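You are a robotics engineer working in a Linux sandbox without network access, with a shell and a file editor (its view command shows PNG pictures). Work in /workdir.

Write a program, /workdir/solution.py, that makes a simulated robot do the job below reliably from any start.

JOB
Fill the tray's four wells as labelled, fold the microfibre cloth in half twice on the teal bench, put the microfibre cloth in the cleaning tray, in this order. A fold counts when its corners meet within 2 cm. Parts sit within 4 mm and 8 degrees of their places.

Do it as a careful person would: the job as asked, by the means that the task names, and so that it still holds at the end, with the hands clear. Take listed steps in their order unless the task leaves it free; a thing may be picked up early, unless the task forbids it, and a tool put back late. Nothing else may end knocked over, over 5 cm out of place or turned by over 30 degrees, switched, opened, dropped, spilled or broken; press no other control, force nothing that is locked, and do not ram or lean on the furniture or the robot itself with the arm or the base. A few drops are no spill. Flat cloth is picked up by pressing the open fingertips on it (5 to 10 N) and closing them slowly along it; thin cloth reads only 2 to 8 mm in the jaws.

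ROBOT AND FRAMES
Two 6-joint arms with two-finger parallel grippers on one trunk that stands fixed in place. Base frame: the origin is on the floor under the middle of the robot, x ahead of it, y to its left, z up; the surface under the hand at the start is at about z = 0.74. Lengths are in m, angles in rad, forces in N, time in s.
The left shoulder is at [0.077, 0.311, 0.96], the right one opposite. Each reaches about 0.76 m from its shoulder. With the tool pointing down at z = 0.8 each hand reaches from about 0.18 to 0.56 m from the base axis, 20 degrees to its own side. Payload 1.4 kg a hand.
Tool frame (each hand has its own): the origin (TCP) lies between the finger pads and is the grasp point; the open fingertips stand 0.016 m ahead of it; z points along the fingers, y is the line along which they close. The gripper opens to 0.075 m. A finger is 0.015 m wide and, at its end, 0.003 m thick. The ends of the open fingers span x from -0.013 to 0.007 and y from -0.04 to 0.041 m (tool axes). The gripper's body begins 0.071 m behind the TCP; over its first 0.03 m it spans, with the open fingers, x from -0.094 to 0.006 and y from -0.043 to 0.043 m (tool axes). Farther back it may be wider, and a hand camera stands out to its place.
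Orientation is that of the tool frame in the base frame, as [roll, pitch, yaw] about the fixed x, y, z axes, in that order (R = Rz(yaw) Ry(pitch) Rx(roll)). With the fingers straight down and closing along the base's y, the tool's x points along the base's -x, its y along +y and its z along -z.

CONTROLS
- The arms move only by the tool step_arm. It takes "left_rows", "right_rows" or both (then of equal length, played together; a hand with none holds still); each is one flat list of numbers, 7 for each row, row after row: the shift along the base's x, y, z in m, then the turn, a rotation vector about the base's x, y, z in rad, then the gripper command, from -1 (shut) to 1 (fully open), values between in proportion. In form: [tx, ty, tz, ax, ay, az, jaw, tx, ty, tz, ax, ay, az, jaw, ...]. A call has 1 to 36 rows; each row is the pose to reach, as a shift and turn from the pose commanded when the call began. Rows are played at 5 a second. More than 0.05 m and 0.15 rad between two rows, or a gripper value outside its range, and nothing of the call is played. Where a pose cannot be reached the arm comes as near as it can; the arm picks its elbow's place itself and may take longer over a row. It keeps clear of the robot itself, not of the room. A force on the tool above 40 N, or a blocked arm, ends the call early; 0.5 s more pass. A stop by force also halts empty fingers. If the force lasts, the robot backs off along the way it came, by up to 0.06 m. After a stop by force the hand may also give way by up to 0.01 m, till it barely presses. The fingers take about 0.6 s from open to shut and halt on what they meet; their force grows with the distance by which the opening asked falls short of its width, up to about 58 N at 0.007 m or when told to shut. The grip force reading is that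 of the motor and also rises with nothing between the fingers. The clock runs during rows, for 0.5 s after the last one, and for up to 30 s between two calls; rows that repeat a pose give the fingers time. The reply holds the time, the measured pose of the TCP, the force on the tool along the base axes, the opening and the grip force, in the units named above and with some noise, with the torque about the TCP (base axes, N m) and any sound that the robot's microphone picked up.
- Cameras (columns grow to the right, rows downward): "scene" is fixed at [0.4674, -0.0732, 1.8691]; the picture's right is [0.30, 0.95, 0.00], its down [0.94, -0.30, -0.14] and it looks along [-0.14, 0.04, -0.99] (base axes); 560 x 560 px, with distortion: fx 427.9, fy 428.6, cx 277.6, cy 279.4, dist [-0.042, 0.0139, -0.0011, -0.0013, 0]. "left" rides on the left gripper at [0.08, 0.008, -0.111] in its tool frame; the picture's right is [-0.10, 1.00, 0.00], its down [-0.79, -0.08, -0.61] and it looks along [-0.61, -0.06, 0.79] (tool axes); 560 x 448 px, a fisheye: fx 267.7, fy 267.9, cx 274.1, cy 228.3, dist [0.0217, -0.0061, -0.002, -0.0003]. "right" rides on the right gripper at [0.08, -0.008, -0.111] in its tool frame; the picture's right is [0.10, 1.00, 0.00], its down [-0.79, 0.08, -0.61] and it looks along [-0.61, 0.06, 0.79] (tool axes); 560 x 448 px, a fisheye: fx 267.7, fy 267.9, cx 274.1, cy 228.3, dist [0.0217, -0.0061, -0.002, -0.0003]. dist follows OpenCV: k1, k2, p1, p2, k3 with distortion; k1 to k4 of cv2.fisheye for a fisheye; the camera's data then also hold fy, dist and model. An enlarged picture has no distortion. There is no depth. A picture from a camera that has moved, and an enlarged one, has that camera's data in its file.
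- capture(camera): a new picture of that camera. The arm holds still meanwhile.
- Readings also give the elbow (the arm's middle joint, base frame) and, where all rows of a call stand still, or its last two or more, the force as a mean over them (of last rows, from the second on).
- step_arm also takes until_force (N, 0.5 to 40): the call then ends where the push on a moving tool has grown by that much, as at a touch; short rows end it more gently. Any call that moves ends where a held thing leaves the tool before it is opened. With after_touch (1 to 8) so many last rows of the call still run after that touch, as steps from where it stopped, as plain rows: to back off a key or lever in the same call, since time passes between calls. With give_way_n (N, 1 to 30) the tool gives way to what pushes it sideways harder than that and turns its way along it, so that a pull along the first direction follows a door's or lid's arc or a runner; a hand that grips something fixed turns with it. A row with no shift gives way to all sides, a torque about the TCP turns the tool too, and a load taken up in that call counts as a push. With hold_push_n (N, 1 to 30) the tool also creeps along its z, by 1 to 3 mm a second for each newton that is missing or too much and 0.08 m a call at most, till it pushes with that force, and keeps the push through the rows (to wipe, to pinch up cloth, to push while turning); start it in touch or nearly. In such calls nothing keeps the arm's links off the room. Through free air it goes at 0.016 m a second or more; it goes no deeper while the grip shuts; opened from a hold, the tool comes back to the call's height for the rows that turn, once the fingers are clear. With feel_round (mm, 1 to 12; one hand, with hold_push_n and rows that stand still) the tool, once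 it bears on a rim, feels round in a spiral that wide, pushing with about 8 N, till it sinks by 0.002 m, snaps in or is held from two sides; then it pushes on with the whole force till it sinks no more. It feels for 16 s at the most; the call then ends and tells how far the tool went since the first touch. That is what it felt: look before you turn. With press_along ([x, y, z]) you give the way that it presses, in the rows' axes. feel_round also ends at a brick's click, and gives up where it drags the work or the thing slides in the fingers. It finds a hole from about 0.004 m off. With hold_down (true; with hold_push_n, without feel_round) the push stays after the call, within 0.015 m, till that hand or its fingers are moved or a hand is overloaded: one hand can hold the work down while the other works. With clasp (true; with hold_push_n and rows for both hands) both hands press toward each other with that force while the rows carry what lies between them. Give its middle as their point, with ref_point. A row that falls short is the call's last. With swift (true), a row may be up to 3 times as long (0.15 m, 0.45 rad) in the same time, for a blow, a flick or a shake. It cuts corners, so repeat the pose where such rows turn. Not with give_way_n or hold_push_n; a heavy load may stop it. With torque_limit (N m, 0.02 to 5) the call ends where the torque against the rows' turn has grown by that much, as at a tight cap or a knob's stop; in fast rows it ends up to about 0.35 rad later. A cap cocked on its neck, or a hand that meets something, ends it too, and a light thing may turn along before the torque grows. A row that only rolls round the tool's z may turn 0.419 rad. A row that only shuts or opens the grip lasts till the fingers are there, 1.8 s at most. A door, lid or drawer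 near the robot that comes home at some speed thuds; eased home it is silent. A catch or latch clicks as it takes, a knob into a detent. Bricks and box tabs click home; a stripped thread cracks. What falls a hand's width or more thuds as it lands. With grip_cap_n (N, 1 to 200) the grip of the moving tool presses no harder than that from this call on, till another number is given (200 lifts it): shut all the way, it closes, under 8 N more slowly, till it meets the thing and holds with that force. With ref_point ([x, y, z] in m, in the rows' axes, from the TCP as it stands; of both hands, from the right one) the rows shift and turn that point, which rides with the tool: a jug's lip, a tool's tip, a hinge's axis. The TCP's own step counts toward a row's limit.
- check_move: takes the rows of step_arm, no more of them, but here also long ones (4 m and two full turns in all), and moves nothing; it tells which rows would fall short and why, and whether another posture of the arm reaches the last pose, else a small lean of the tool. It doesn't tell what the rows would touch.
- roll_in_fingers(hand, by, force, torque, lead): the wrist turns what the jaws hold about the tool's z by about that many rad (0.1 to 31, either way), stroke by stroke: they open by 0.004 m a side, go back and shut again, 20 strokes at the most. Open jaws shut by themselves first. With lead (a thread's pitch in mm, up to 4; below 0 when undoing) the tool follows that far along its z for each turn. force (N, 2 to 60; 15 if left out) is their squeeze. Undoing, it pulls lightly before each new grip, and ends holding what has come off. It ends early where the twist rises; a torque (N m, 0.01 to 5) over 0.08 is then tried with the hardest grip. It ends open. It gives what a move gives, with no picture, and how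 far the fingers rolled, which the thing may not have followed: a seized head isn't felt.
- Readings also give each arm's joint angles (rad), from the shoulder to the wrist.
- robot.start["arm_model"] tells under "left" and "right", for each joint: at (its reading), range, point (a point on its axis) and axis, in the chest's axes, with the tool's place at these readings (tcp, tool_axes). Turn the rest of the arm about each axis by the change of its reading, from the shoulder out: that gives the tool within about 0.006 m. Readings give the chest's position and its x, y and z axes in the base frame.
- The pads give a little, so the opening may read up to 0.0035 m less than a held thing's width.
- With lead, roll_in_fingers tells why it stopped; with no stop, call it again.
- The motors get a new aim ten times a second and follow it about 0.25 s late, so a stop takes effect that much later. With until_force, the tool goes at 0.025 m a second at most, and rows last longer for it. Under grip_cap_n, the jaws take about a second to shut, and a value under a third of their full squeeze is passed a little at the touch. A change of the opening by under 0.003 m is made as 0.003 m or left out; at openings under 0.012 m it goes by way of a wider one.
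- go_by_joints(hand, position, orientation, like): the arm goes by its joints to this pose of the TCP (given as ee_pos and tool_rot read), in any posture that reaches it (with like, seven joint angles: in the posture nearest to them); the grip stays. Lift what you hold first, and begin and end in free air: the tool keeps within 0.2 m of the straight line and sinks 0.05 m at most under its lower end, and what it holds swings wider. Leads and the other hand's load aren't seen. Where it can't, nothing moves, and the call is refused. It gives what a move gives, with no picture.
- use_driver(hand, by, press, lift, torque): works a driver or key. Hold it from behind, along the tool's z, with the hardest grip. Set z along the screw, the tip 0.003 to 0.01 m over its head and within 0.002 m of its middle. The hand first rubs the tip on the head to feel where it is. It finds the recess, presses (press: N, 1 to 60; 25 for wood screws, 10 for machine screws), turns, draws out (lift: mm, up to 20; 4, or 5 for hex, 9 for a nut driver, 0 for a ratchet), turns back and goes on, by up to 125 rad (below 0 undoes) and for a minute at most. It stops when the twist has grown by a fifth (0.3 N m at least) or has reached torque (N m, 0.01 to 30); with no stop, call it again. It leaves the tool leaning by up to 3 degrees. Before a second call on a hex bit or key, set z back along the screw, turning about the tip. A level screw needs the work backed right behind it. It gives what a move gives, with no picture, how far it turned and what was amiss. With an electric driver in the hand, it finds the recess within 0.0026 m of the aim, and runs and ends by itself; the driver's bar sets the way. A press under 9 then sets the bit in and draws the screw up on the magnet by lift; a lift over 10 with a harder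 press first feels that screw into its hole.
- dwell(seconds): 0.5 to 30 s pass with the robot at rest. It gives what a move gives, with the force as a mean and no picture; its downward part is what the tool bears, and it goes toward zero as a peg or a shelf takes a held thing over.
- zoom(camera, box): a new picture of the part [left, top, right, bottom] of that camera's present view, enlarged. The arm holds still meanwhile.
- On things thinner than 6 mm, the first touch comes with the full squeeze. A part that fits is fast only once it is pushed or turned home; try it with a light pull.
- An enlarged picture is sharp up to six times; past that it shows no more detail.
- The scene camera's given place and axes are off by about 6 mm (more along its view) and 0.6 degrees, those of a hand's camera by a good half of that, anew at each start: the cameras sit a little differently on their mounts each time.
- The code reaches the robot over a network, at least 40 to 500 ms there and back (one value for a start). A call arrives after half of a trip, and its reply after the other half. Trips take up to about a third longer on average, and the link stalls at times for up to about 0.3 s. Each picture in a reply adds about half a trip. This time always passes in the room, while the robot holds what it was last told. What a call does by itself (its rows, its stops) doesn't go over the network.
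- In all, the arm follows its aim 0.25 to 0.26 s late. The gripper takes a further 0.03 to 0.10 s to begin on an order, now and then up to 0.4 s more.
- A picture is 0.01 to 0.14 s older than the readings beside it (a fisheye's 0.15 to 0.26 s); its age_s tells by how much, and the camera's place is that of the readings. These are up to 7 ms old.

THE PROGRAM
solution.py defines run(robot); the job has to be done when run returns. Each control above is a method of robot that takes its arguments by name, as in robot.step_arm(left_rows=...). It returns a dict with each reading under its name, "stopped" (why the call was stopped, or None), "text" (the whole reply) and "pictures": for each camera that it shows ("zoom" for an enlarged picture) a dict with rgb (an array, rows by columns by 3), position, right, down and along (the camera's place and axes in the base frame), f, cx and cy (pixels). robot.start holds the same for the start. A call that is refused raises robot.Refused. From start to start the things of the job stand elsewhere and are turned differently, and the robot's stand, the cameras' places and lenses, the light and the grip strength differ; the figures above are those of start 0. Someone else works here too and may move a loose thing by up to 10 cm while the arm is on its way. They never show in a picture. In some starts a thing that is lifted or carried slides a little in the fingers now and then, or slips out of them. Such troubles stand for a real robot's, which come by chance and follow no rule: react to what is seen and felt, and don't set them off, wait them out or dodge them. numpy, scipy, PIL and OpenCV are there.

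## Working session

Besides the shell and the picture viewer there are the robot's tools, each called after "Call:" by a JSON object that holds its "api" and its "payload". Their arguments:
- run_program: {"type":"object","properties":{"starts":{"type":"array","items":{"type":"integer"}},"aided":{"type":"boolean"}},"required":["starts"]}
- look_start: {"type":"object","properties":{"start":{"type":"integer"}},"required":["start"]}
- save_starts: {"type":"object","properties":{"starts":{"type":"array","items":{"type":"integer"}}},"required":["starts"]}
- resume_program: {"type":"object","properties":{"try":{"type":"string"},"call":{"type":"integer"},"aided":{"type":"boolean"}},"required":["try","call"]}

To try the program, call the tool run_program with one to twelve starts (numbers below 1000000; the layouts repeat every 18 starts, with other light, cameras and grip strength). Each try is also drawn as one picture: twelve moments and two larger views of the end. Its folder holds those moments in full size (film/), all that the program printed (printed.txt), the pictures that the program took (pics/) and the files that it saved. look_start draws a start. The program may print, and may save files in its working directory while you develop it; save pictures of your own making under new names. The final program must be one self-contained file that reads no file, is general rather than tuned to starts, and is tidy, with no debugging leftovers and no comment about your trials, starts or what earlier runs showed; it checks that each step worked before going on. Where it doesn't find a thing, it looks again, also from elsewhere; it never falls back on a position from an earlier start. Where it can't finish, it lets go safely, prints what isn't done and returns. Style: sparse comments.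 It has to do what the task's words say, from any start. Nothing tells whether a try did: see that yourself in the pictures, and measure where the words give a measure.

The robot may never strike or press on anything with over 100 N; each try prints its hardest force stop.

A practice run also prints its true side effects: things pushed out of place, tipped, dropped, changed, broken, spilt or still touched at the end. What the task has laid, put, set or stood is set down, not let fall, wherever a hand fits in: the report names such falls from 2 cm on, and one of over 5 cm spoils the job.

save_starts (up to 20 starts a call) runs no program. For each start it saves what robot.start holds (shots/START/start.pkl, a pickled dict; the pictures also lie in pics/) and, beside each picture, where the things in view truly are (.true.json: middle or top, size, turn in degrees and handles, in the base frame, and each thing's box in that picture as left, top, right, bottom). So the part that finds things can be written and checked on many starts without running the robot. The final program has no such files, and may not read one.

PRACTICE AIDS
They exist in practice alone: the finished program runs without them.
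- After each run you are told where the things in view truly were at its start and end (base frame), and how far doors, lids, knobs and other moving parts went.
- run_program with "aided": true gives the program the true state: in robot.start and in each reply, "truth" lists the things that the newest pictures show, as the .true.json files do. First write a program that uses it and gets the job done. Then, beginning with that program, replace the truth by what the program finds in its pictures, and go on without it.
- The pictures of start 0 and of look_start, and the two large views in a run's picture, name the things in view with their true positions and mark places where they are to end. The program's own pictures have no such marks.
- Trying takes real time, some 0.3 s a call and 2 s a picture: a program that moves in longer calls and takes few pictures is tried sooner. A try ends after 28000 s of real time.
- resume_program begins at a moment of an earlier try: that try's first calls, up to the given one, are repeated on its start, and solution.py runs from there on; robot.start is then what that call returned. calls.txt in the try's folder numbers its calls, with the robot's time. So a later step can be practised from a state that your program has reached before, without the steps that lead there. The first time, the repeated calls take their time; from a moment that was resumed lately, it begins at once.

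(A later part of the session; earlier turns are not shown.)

View /workdir/tmp/m.png

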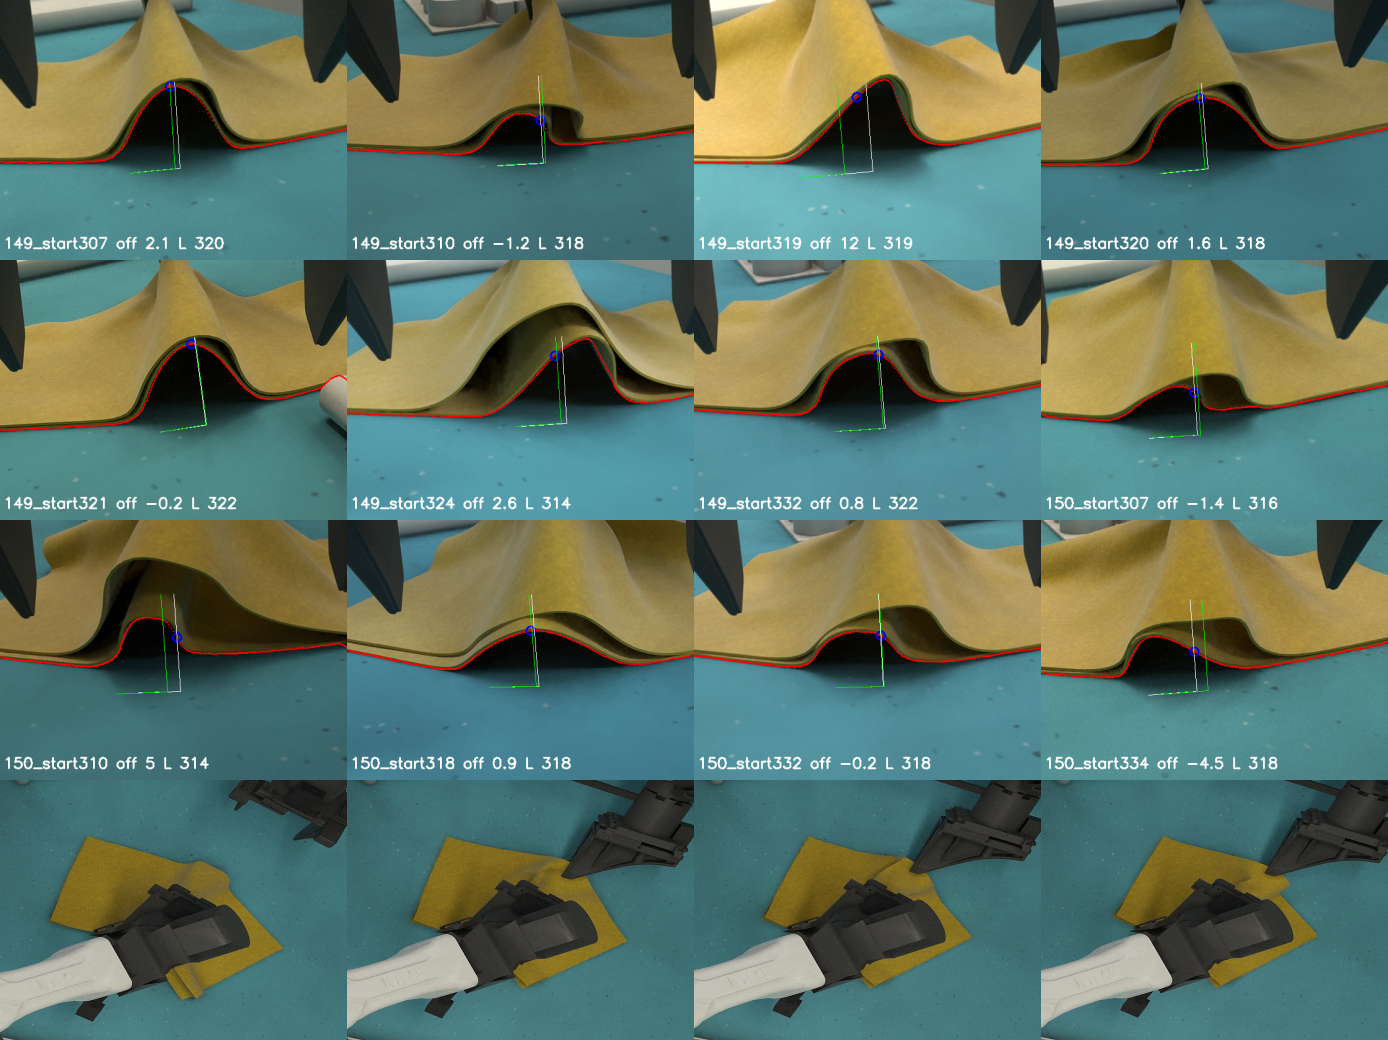

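```bash
cd /workdir; cat src/70_fold.py; cat dev.py; cat solution.py
```

```text
# ---------------------------------------------------------------- handling the cloth

LAYER = 0.0013
WIDE = 0.074


def left_of(ahead):
    return heading(ahead + np.pi / 2)


def toe(R):
    """From the TCP to the fingertips' lowest point."""
    return R @ [np.clip(0.0015 - 0.08 * R[2, 0], -0.004, 0.007), 0.0, 0.0155]


def fingertips(arm):
    p, R = arm.pose()
    return p + toe(R)


def land(rig, spots, jaw, force, sheet):
    """Press the fingertips on spots of a sheet, given with the hands' rotations; returns the aims that do so."""
    poses = {arm: (spot - toe(R), R) for arm, (spot, R) in spots.items()}
    rig.swing({arm: (at(p, 0.85), R, jaw) for arm, (p, R) in poses.items()})
    for arm in poses:
        rig.look(arm)
    rig.play({arm: line(arm.state(), (p + 0.03 * UP, R, jaw)) + line((p + 0.03 * UP, R, jaw), (p + 0.007 * UP, R, jaw), 0.008)
              for arm, (p, R) in poses.items()})
    rig.settle({arm: (p + 0.005 * UP, R) for arm, (p, R) in poses.items()}, 0.001, 4)
    sheet.check_unmoved()
    aims = {}
    for arm, (p, R) in poses.items():
        steps = arm.aims(line(arm.state(), (p, R, jaw), 0.006))
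        push = arm.strain(-force * UP)
        aims[arm] = steps + [(steps[-1][0] + push * min(1, k / 3), jaw) for k in range(1, 6)]
    rig.send(aims, free=False, grip_cap_n=200)
    say('landed',*[np.round((fingertips(a)-spots[a][0])*1e3,1) for a in spots])
    return {arm: steps[-1][0] for arm, steps in aims.items()}


def gather(rig, aims, pace, wait=None):
    """Close the fingers slowly while they push; a stop drops the push, so it is put back."""
    for _ in range(5):
        starts = {arm: arm.opening + 3 * pace * (arm is wait) for arm in aims}
        count = int(max(starts.values()) / pace) + 5
        if not rig.send({arm: [(aim, float(np.clip(starts[arm] - k * pace, 0, arm.opening))) for k in range(count)]
                         for arm, aim in aims.items()}, free=False):
            return
        wait = None


def holding(arm, layers=1):
    return 0.0008 * layers < arm.opening < 0.016


class Grip:
    """Hands on one edge of the cloth, moved as one through stations.

    A station is the fingertips' middle, the cloth's heading and the fingers' lean along it.
    """

    def __init__(self, rig, arms, ahead):
        self.rig, self.arms = rig, arms
        middle, back = np.mean([fingertips(arm) for arm in arms], axis=0), rot(-ahead * UP)
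        self.seats = {arm: (back @ (arm.pose()[0] - middle), back @ arm.pose()[1]) for arm in arms}
        self.station = np.r_[middle, ahead, 0.0]

    def poses(self, station):
        turns = {arm: rot(station[3] * UP) @ rot([0, -station[4] * (0.7 if arm.side > 0 else 1), 0]) for arm in self.arms}
        return {arm: (station[:3] + turns[arm] @ p, turns[arm] @ R, 0.0) for arm, (p, R) in self.seats.items()}

    def reaches(self, station):
        return all(reaches(arm, [pose], 0.006) for arm, pose in self.poses(station).items())

    def carry(self, stations, step=0.02):
        """Go through stations, leaning more where the reach needs it."""
        rows = [self.station]
        for goal in stations:
            change = goal - rows[-1]
            count = int(max(norm(change[:3]) / step, np.abs(change[3:5]).max() / 0.07)) + 1
            rows += list(rows[-1] + change * np.arange(1, count + 1)[:, None] / count)
        rows = np.array(rows[1:])
        for row in rows:
            while not self.reaches(row) and row[4] < 1.1:
                row[4] += 0.05
        apart = np.abs(np.arange(len(rows))[:, None] - np.arange(len(rows)))
        rows[:, 4] = (rows[:, 4] - 0.07 * apart).max(1)
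        stop = self.rig.play({arm: [self.poses(row)[arm] for row in rows] for arm in self.arms})
        self.station = rows[-1]
        self.check(stop)

    def swerve(self, middle, ahead):
        """Draw the edge round to a new middle and heading while the hands keep their own."""
        paths = {arm: [] for arm in self.arms}
        for arm, (p, R, _) in self.poses(self.station).items():
            tips = p + toe(R) - self.station[:3]
            for s in np.arange(1, 21) / 20:
                turned = rot(s * (ahead - self.station[3]) * UP) @ tips
                paths[arm].append((p + s * (middle - self.station[:3]) + turned - tips, R, 0.0))
        self.station[3] = ahead
        self.check(self.rig.play(paths))

    def check(self, stop):
        if stop and stop != 'out of reach':
            raise Trouble(stop)
        if not all(holding(arm) for arm in self.arms):
            raise Trouble('the cloth is not in the hand')

    def let_go(self, jaw):
        opened = {arm: (p + jaw / 2 * abs(R[2, 1]) * UP, R, jaw) for arm in self.arms for p, R in [arm.pose()]}
        if self.rig.play({arm: line(arm.state(), pose, rows=4) for arm, pose in opened.items()}, rest=2):
            self.rig.grip({arm: jaw for arm in self.arms})
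        back = -heading(self.station[3])
        self.rig.play({arm: route([arm.state(), (p - 0.03 * R[:, 2] + 0.02 * back, R, jaw),
                                   (p - 0.03 * R[:, 2] + 0.02 * back + 0.04 * arm.side * Y * (arm.side > 0) + 0.08 * UP, R, jaw)], step=0.012)
                       for arm, (p, R, _) in opened.items()})


def draw_near(room, sheet, goal):
    """Slide the open cloth to a place with two fingertips."""
    rig, shift = room.rig, at(goal - sheet.centre, 0)
    spots = {}
    for arm, corner in zip(rig.arms, sheet.corners):
        spot = at(corner + 0.03 * (sheet.along - arm.side * sheet.across), BENCH + LAYER)
        while room.margin(spot + shift) < 0.02 or (spot + shift)[0] < 0.29:
            spot += 0.005 * sheet.along
        leans = [tool(bearing(spot - arm.shoulder), lean) for lean in (0.12, 0.3, 0.5, 0.7)]
        spots[arm] = spot, next((R for R in leans if reaches(arm, [(spot + h * UP, R, 0) for h in (0.015, 0.11)], 0.015)), leans[-1])
    land(rig, spots, 0.0, 5, sheet)
    aims = {}
    for arm in rig.arms:
        p, R = arm.pose()
        path = arm.aims(line((p, R, 0.0), (p + shift + 0.007 * unit(shift), R, 0.0), 0.008))
        push = arm.strain(-5 * UP)
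        aims[arm] = [(aim + push, 0.0) for aim, _ in path + path[-1:] * 2]
    rig.send(aims, free=False)
    rig.rise(*rig.arms)


def first_pinches(rig, sheet):
    ahead = bearing(sheet.along)
    return {arm: (at(ends.mean(0) - arm.side * 0.022 * sheet.across, BENCH + LAYER), tool(ahead - arm.side * np.pi / 2, tilt))
            for arm, ends, tilt in zip(rig.arms, (sheet.corners[[0, 3]], sheet.corners[[1, 2]]), (-0.03, 0.14))}


def within_reach(room, sheet):
    return all(reaches(arm, [(spot + h * UP, R, 0) for h in (0.016, 0.12)], 0.012)
               and room.hand_clearance([(spot - toe(R) + 0.002 * UP, R, WIDE)]) > 0.005
               for arm, (spot, R) in first_pinches(room.rig, sheet).items())


def first_fold(room, sheet):
    """Pinch the middle line at both ends, lift it and lay the two halves down together."""
    rig = room.rig
    gather(rig, land(rig, first_pinches(rig, sheet), WIDE, 8, sheet), 0.005, wait=rig.right)
    say('pinched',*[round(a.opening*1e3,1) for a in rig.arms])
    if not all(holding(arm) for arm in rig.arms):
        raise Trouble('the fingers missed the cloth')
    grip = Grip(rig, rig.arms, bearing(sheet.along))
    grip.carry([grip.station + [0, 0, 0.15, 0, 0]], 0.015)
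    checkpoint((room,grip),rig,'h1')
    lay_first(room, grip)


def lay_first(room, grip):
    end = np.array([0.412, np.clip(room.tray.p[1] + 0.335, 0.04, 0.075), BENCH])
    lay = [np.r_[end + run * heading(0.8) + height * UP, 0.8, 0.65]
           for run, height in ((0.2, 0.155), (0.195, 0.128), (0.12, 0.103), (0, 0.014))]
    grip.carry(lay[:1])
    grip.carry(lay[1:], 0.012)
    say('laid1',cloth_truth(room.rig,0.8,True))
    grip.swerve(np.array([end[0] + 0.04, end[1] - 0.04, BENCH + 0.012]), 1.19)
    grip.let_go(0.03)


def flat(ahead):
    """The left hand on its side, to close on an edge that runs along the heading ahead."""
    return rot(ahead * UP) @ rot([-1.05, 0, 0]) @ DOWN


def blade(p, R, jaw):
    """The pose that has the lower finger's leading corner at a point."""
    return p - R @ [0.008, jaw / 2, 0.017], R, jaw


def open_edge(rig, strip):
    """The strip's open edge as the scene camera shows it, from its left corner to its right."""
    view = rig.overhead(strip.frame); save(view,'edge%d'%rig.robot.n)
    points = outline(view, BENCH + 0.002)
    if points is None:
        raise Trouble('the cloth is not to be seen')
    ends = [sharp_corner(points, strip.along + 0.7 * side * strip.across) for side in (1, -1)]
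    first, last = (norm(points - end).argmin() for end in ends)
    return np.vstack([ends[0], np.roll(points, -last, 0)[:(first - last) % len(points)][::-1], ends[1]])


def face_edge(rig, middle, ahead):
    """Bring the left camera in front of the open edge."""
    arm = rig.left
    for turn in ahead + np.arange(0, 1, 0.05):
        pose = at(middle, 0.82) + 0.09 * left_of(turn), tool(turn - np.pi / 2, 0.7), OPEN
        if reaches(arm, [pose], 0.01):
            rig.swing({arm: pose})
            rig.look(arm)
            return
    raise OutOfReach('the left hand cannot reach the open edge')


def edge_in_space(rig, edge, tag=None):
    """Where the left camera sees the cloth begin, along the scene camera's lines of sight to the edge."""
    middle = edge[len(edge) // 2]
    view = rig.look(rig.left, edge[norm(edge - middle) < 0.075] + 0.012 * UP)
    if tag: save(view,tag)
    _, g, b = cv2.GaussianBlur(view.rgb.astype(np.float32), (0, 0), 1.2).transpose(2, 0, 1)
    mask = (b + 2 < 0.75 * g) & (g > 0.13 * np.percentile(g, 75))
    heights = np.arange(-0.006, 0.07, 0.0005)
    sight = rig.scene.p - edge
    lines = edge[:, None] + (sight / sight[:, 2:])[:, None] * heights[:, None]
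    seen = ndimage.binary_opening(sample(mask.astype(np.float32), view.project(lines)) > 0.5, np.ones((1, 2)))
    first = np.where(view.inside(view.project(edge), 3) & seen.any(1), seen.argmax(1), 12)
    out = ndimage.gaussian_filter1d(lines[np.arange(len(edge)), ndimage.median_filter(first, 7)], 3, axis=0, mode='nearest')
    if tag:
        im=view.rgb.copy()
        for u in view.project(out): cv2.circle(im,tuple(int(k) for k in u),1,(255,0,0),-1)
        cv2.imwrite(tag+'_m.png',im[...,::-1]); dump(tag,edge,out,view)
    return out


class SecondGrip(Grip):
    """The right hand's pinch on the folded edge and the left hand's clamp on the open one.

    The pinch has drawn a loop into the jaws, so the clamp leads it by that much, at the station's last angle from above.
    """

    LOOP = 0.033

    def __init__(self, rig, ahead, span):
        self.rig, self.arms, self.span = rig, rig.arms, span
        self.turns = [rot(-ahead * UP) @ arm.pose()[1] for arm in rig.arms]
        self.station = np.r_[fingertips(rig.right) + (span / 2 - 0.012) * left_of(ahead), ahead, 0.0, 0.0]

    def poses(self, station):
        middle, (ahead, lean, swing) = station[:3], station[3:]
        left, right = (rot(ahead * UP) @ rot([0, -share * lean, 0]) @ R for share, R in zip((0.3, 1), self.turns))
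        half = self.span / 2 * left_of(ahead)
        lead = self.LOOP * (np.cos(swing) * UP - np.sin(swing) * heading(ahead))
        tips = rot(ahead * UP) @ rot([0, -lean, 0]) @ toe(self.turns[1])
        return {self.rig.left: blade(middle + half + lead, left, 0.0), self.rig.right: (middle - half - tips, right, 0.0)}

    def let_go(self, jaw):
        left, right = self.arms
        (p, R), (q, Q) = left.pose(), right.pose()
        tip, out, back = p + R @ [0.008, 0, 0.017], left_of(self.station[3] - 0.1), -heading(self.station[3])
        q = q + jaw / 2 * abs(Q[2, 1]) * UP
        self.rig.play({left: line(left.state(), blade(tip, R, 0.016), rows=4), right: line(right.state(), (q, Q, jaw), rows=4)}, rest=2)
        q = q - 0.03 * Q[:, 2] + 0.02 * back
        self.rig.play({left: route([left.state(), blade(tip + 0.035 * out, R, 0.016), blade(tip + 0.05 * out + 0.08 * UP, R, 0.016)], step=0.012),
                       right: route([right.state(), (q, Q, jaw), (q + 0.01 * back + 0.08 * UP, Q, jaw)], step=0.012)})


def pinch_fold(room, strip):
    """Pinch the middle of the folded edge."""
    rig, arm = room.rig, room.rig.right
    spot = at(strip.centre - (strip.depth / 2 - 0.02) * strip.along, BENCH + 2 * LAYER)
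    gather(rig, land(rig, {arm: (spot, tool(bearing(strip.along), 0.6))}, WIDE, 9, strip), 0.012)
    say('pinched',round(arm.opening*1e3,1),cloth_truth(rig,bearing(strip.along),True))
    checkpoint((room,strip),rig,'o')


def raise_arch(room, strip):
    """Lift the pinch until the open edge arches at its middle; returns the middle and the edge's heading."""
    rig, arm = room.rig, room.rig.right
    p, R = arm.pose()
    face_edge(rig, strip.centre + strip.depth / 2 * strip.along, bearing(-strip.across))
    for height in (0.05, 0.06, 0.07, 0.08, 0.09):
        if rig.move(arm, p + height * UP, R, 0.0, step=0.008) or not holding(arm, 3):
            raise Trouble('the fingers missed the cloth')
        edge = edge_in_space(rig, open_edge(rig, strip), 'arch')
        run = np.r_[0, np.cumsum(norm(np.diff(edge, axis=0)))]
        way = unit(at(edge[-1] - edge[0], 0))
        middle, beyond = (edge[np.searchsorted(run, run[-1] / 2 + more)] for more in (0, 0.012))
        if beyond[2] < middle[2]:
            middle = beyond - 0.012 * way
        over = np.abs((edge - middle) @ way - 0.008) < 0.011
        say('arch',height,'length',int(run[-1]*1e3),'sep',int(norm(edge[-1]-edge[0])*1e3),'middle',np.round((middle-(edge[0]+edge[-1])/2)@way*1e3,1),int((middle[2]-BENCH)*1e3),'clear',int((edge[over,2].min()-BENCH)*1e3),cloth_truth(rig,bearing(way))[:20])
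        if edge[over, 2].min() > BENCH + 0.014:
            return middle, bearing(way)
    raise Trouble('the open edge does not rise')


def clamp_edge(room, strip, middle, ahead):
    rig, arm = room.rig, room.rig.left
    spot = at(middle, BENCH + 0.0055)
    turn = ahead
    while not reaches(arm, [blade(spot + z * UP + out * left_of(turn), flat(turn), WIDE) for z in (0, 0.06) for out in (0.04, -0.02)], 0.003):
        turn += 0.03
        if turn > ahead + 0.9:
            raise OutOfReach('the left hand cannot reach the open edge')
    R, into = flat(turn), -left_of(turn)
    say('ahead %.0f turn %.0f'%(np.degrees(ahead),np.degrees(turn)))
    Z=lambda t: save(rig.look(arm,spot+0.025*UP+np.array([0.05*heading(ahead),-0.05*heading(ahead),0.04*UP])),'z'+t)
    rig.swing({arm: blade(spot - 0.035 * into + 0.05 * UP, R, WIDE)})
    rig.move(arm, *blade(spot - 0.025 * into + 0.004 * UP, R, WIDE), step=0.015)
    rig.settle({arm: blade(spot - 0.015 * into, R, WIDE)}, 0.001, 3)
    rig.move(arm, *blade(spot + 0.016 * into, R, WIDE), step=0.006)
    say('in',np.round((arm.pose()[0]-blade(spot + 0.016 * into, R, WIDE)[0])@rot(ahead*UP)*1e3,1)); Z('1')
    top = middle + 0.016 * into
    for attempt in range(4):
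        rig.move(arm, *blade(top, R, WIDE), step=0.006)
        for _ in range(3):
            jaw = arm.opening
            if not rig.play({arm: [blade(top, R, jaw * max(0, 1 - k / 8)) for k in range(1, 11)]}, free=False):
                break
        say('open',*[np.round(a.opening*1e3,1) for a in rig.arms]); Z('3')
        raised = at(top, max(top[2] + 0.015, BENCH + 0.06))
        rig.move(arm, *blade(raised, R, 0.0), step=0.008)
        edge = open_edge(rig, strip); C=corners(rig)
        way, tip = unit(edge[-1] - edge[0]), arm.pose()[0] + arm.pose()[1] @ [0.008, 0, 0.001]
        off = ((edge[0] + edge[-1]) / 2 - tip) @ way - 0.003
        say('level',int((tip[2]-BENCH)*1e3),'true',np.round((C[[3,0,2,1]]-tip)@way*1e3),'seen',np.round((edge[[0,-1]]-tip)@way*1e3,1),'off %.1f'%(off*1e3),cloth_truth(rig,ahead)[:20])
        if abs(off) < 0.003 or attempt == 3:
            break
        low = at(raised, BENCH + 0.0055)
        rig.play({arm: line(arm.state(), blade(raised, R, WIDE), rows=5) + line(blade(raised, R, WIDE), blade(low, R, WIDE), 0.008)})
        rig.settle({arm: blade(low + off * way, R, WIDE)}, 0.001, 3); Z('2')
        top = raised + off * way - 0.012 * UP
    grip = SecondGrip(rig, ahead, strip.depth - 0.039)
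    rig.play({a: line(a.state(), pose, 0.01, rows=6) for a, pose in grip.poses(grip.station).items()})
    checkpoint((room,strip,grip),rig,'g2')
    return grip


def lay_second(room, grip):
    end = np.array([0.365, 0.06, BENCH])
    grip.carry([np.r_[at(grip.station, BENCH + 0.15), grip.station[3:]]], 0.015)
    lay = [np.r_[end + run * X + height * UP, 0, lean, swing] for run, height, lean, swing in
           ((0.22, 0.155, 0.1, 0), (0.22, 0.135, 0.1, 0), (0.14, 0.11, 0.25, 0.2), (0.07, 0.056, 0.5, 0.8), (0, 0.012, 0.8, 1.45))]
    grip.carry(lay[:2])
    cloth_truth(room.rig,0,True); p,R=room.rig.left.pose(); say('hang',np.round((corners(room.rig)-p-R@[0.008,0,0.001])*1e3).astype(int).T.tolist(),np.round((corners(room.rig)[:,2]-BENCH)*1e3))
    grip.carry(lay[2:], 0.012)
    say('laid2',cloth_truth(room.rig,0,True,'l'))
    checkpoint((room,grip),room.rig,'l2')
    grip.let_go(0.036)


def take_packet(room, packet, roll=0.003):
    """Pin the packet near its right side with one finger and shove that side against it with the other."""
    rig, arm = room.rig, room.rig.right
    offsets = (packet.points - packet.centre) @ np.array([packet.along, packet.across]).T
    side = offsets[np.abs(offsets[:, 0]) < 0.012, 1].min()
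    pin = at(packet.centre + (side + 0.025) * packet.across, BENCH + 0.004)

    def pose(jaw):
        R = rot(bearing(packet.along) * UP) @ rot([np.arctan2(roll, max(jaw, 0.012)), 0, 0]) @ tool(0, 0.2)
        return pin - toe(R) - jaw / 2 * R[:, 1], R, jaw

    p, R, jaw = pose(0.032)
    land(rig, {arm: (p + toe(R), R)}, jaw, 6, packet)
    Z=lambda t: save(rig.look(arm,pin+0.01*UP+np.array([0.04*packet.across,-0.05*packet.across,0.03*UP])),'p'+t)
    Z('1')
    push = arm.strain(-6 * UP)
    for _ in range(4):
        path = [pose(max(0.0, arm.opening - 0.003 * k)) for k in range(1, int(arm.opening / 0.003) + 5)]
        if not rig.send({arm: [(aim + push, jaw) for aim, jaw in arm.aims(path)]}, free=False):
            break
    Z('2')
    say('took',round(arm.opening*1e3,1),cloth_truth(rig,bearing(packet.along),True))


def drag_into_tray(room):
    rig, arm, tray = room.rig, room.rig.right, room.tray
    start, R = fingertips(arm), arm.pose()[1]
    turned = tool(bearing(tray.R[:, 0]), 0.1)
    sway = np.clip(0.3 * (tray.place(Tray.BASIN) - start) @ tray.R[:, 0], -0.025, 0.025)
    stations = [start + 0.025 * UP - 0.015 * Y] + [tray.place(Tray.BASIN + step) for step in
                ([sway, 0.125, 0.045], [0.6 * sway, 0.06, 0.04], [0, -0.025, 0.018], [0, -0.058, 0.006])]
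    turns = [R, turned, turned, turned, turned]
    path = [(p - toe(Q), Q, 0.0) for p, Q in zip(stations, turns)]
    stop = rig.play({arm: route([arm.state()] + path[:3], step=0.012)})
    say('rim',stop,cloth_truth(rig,0,True,'t1'))
    stop = rig.play({arm: route([arm.state()] + path[3:], step=0.012)})
    say('intray',stop,round(arm.opening*1e3,1),cloth_truth(rig,0,True))
    p, R = arm.pose()
    opened = p - 0.008 * R[:, 1], R, 0.028
    rig.play({arm: line(arm.state(), opened, rows=4)}, rest=2)
    rig.play({arm: line(opened, (opened[0] + 0.06 * UP, R, 0.028), 0.01)})
import sys; sys.path.insert(0,'/workdir')
from core import *
from harness import *
def plough(rig):
    L=rig.left; rig.overhead()
    todo=sorted([np.array(rig.robot.truth[n]['centre']) for n in ('air blower','screen cleaner','dust brush','swab tube') if n in rig.robot.truth],key=lambda p:-p[1])
    for p in todo:
        if p[1]>0.42 or p[0]<0.27 or p[0]>0.63: continue
        R=tool(0,0.2 if p[0]<0.48 else 0.75); a=np.array([p[0],p[1]-0.06,0.765]); b=np.array([p[0]-0.02,0.49,0.765])
        try:
            rig.swing({L:(a+0.11*UP,R,0.0)}); rig.play({L:route([L.state(),(a,R,0.0),(b,R,0.0),(b+0.11*UP,R,0.0)],step=0.04)},rest=0)
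        except Trouble as e: say(e)
def bare(robot):
    rig=Rig(Spy(robot)); rig.calibrate(); room=Room(rig); room.find_tray(); plough(rig)
    for t in room.things: t.stowed=True
    room.set_tray(room.tray); return room
def tell(tag,s,true=True): say(tag,np.round(s.centre[:2]*1e3),np.round([s.depth*1e3,s.width*1e3,np.degrees(bearing(s.along)),s.area*1e3]),s.is_rectangle(0.015),cloth_truth(s.rig,bearing(s.along)) if true else '')
def fold1(room):
    rig=room.rig
    for _ in range(3):
        s=Sheet(rig); tell('sheet',s,False)
        if within_reach(room,s): break
        draw_near(room,s,np.array([0.45,np.clip(s.centre[1],room.tray.p[1]+0.31,0.08),0]))
    first_fold(room,s)
    s=Sheet(rig,1.22); save(s.view,'strip'); tell('STRIP',s); checkpoint((room,s),rig,'f1'); return s
def fold2(room,s,**k):
    pinch_fold(room,s); lay_second(room,clamp_edge(room,s,*raise_arch(room,s)))
    s=Sheet(room.rig); save(s.view,'e'); tell('END',s); checkpoint((room,s),room.rig,'f2'); return s
def transfer(room,s,**k):
    take_packet(room,s,**k); drag_into_tray(room)
    s=Sheet(room.rig); save(s.view,'t2'); tell('TRAY',s); say('basin',np.round(room.tray.place(Tray.BASIN)[:2]*1e3))
import sys; sys.path.insert(0,'/workdir')
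from dev import *
@guarded
def run(robot):
    room=bare(robot); transfer(room,fold2(room,fold1(room)))
```

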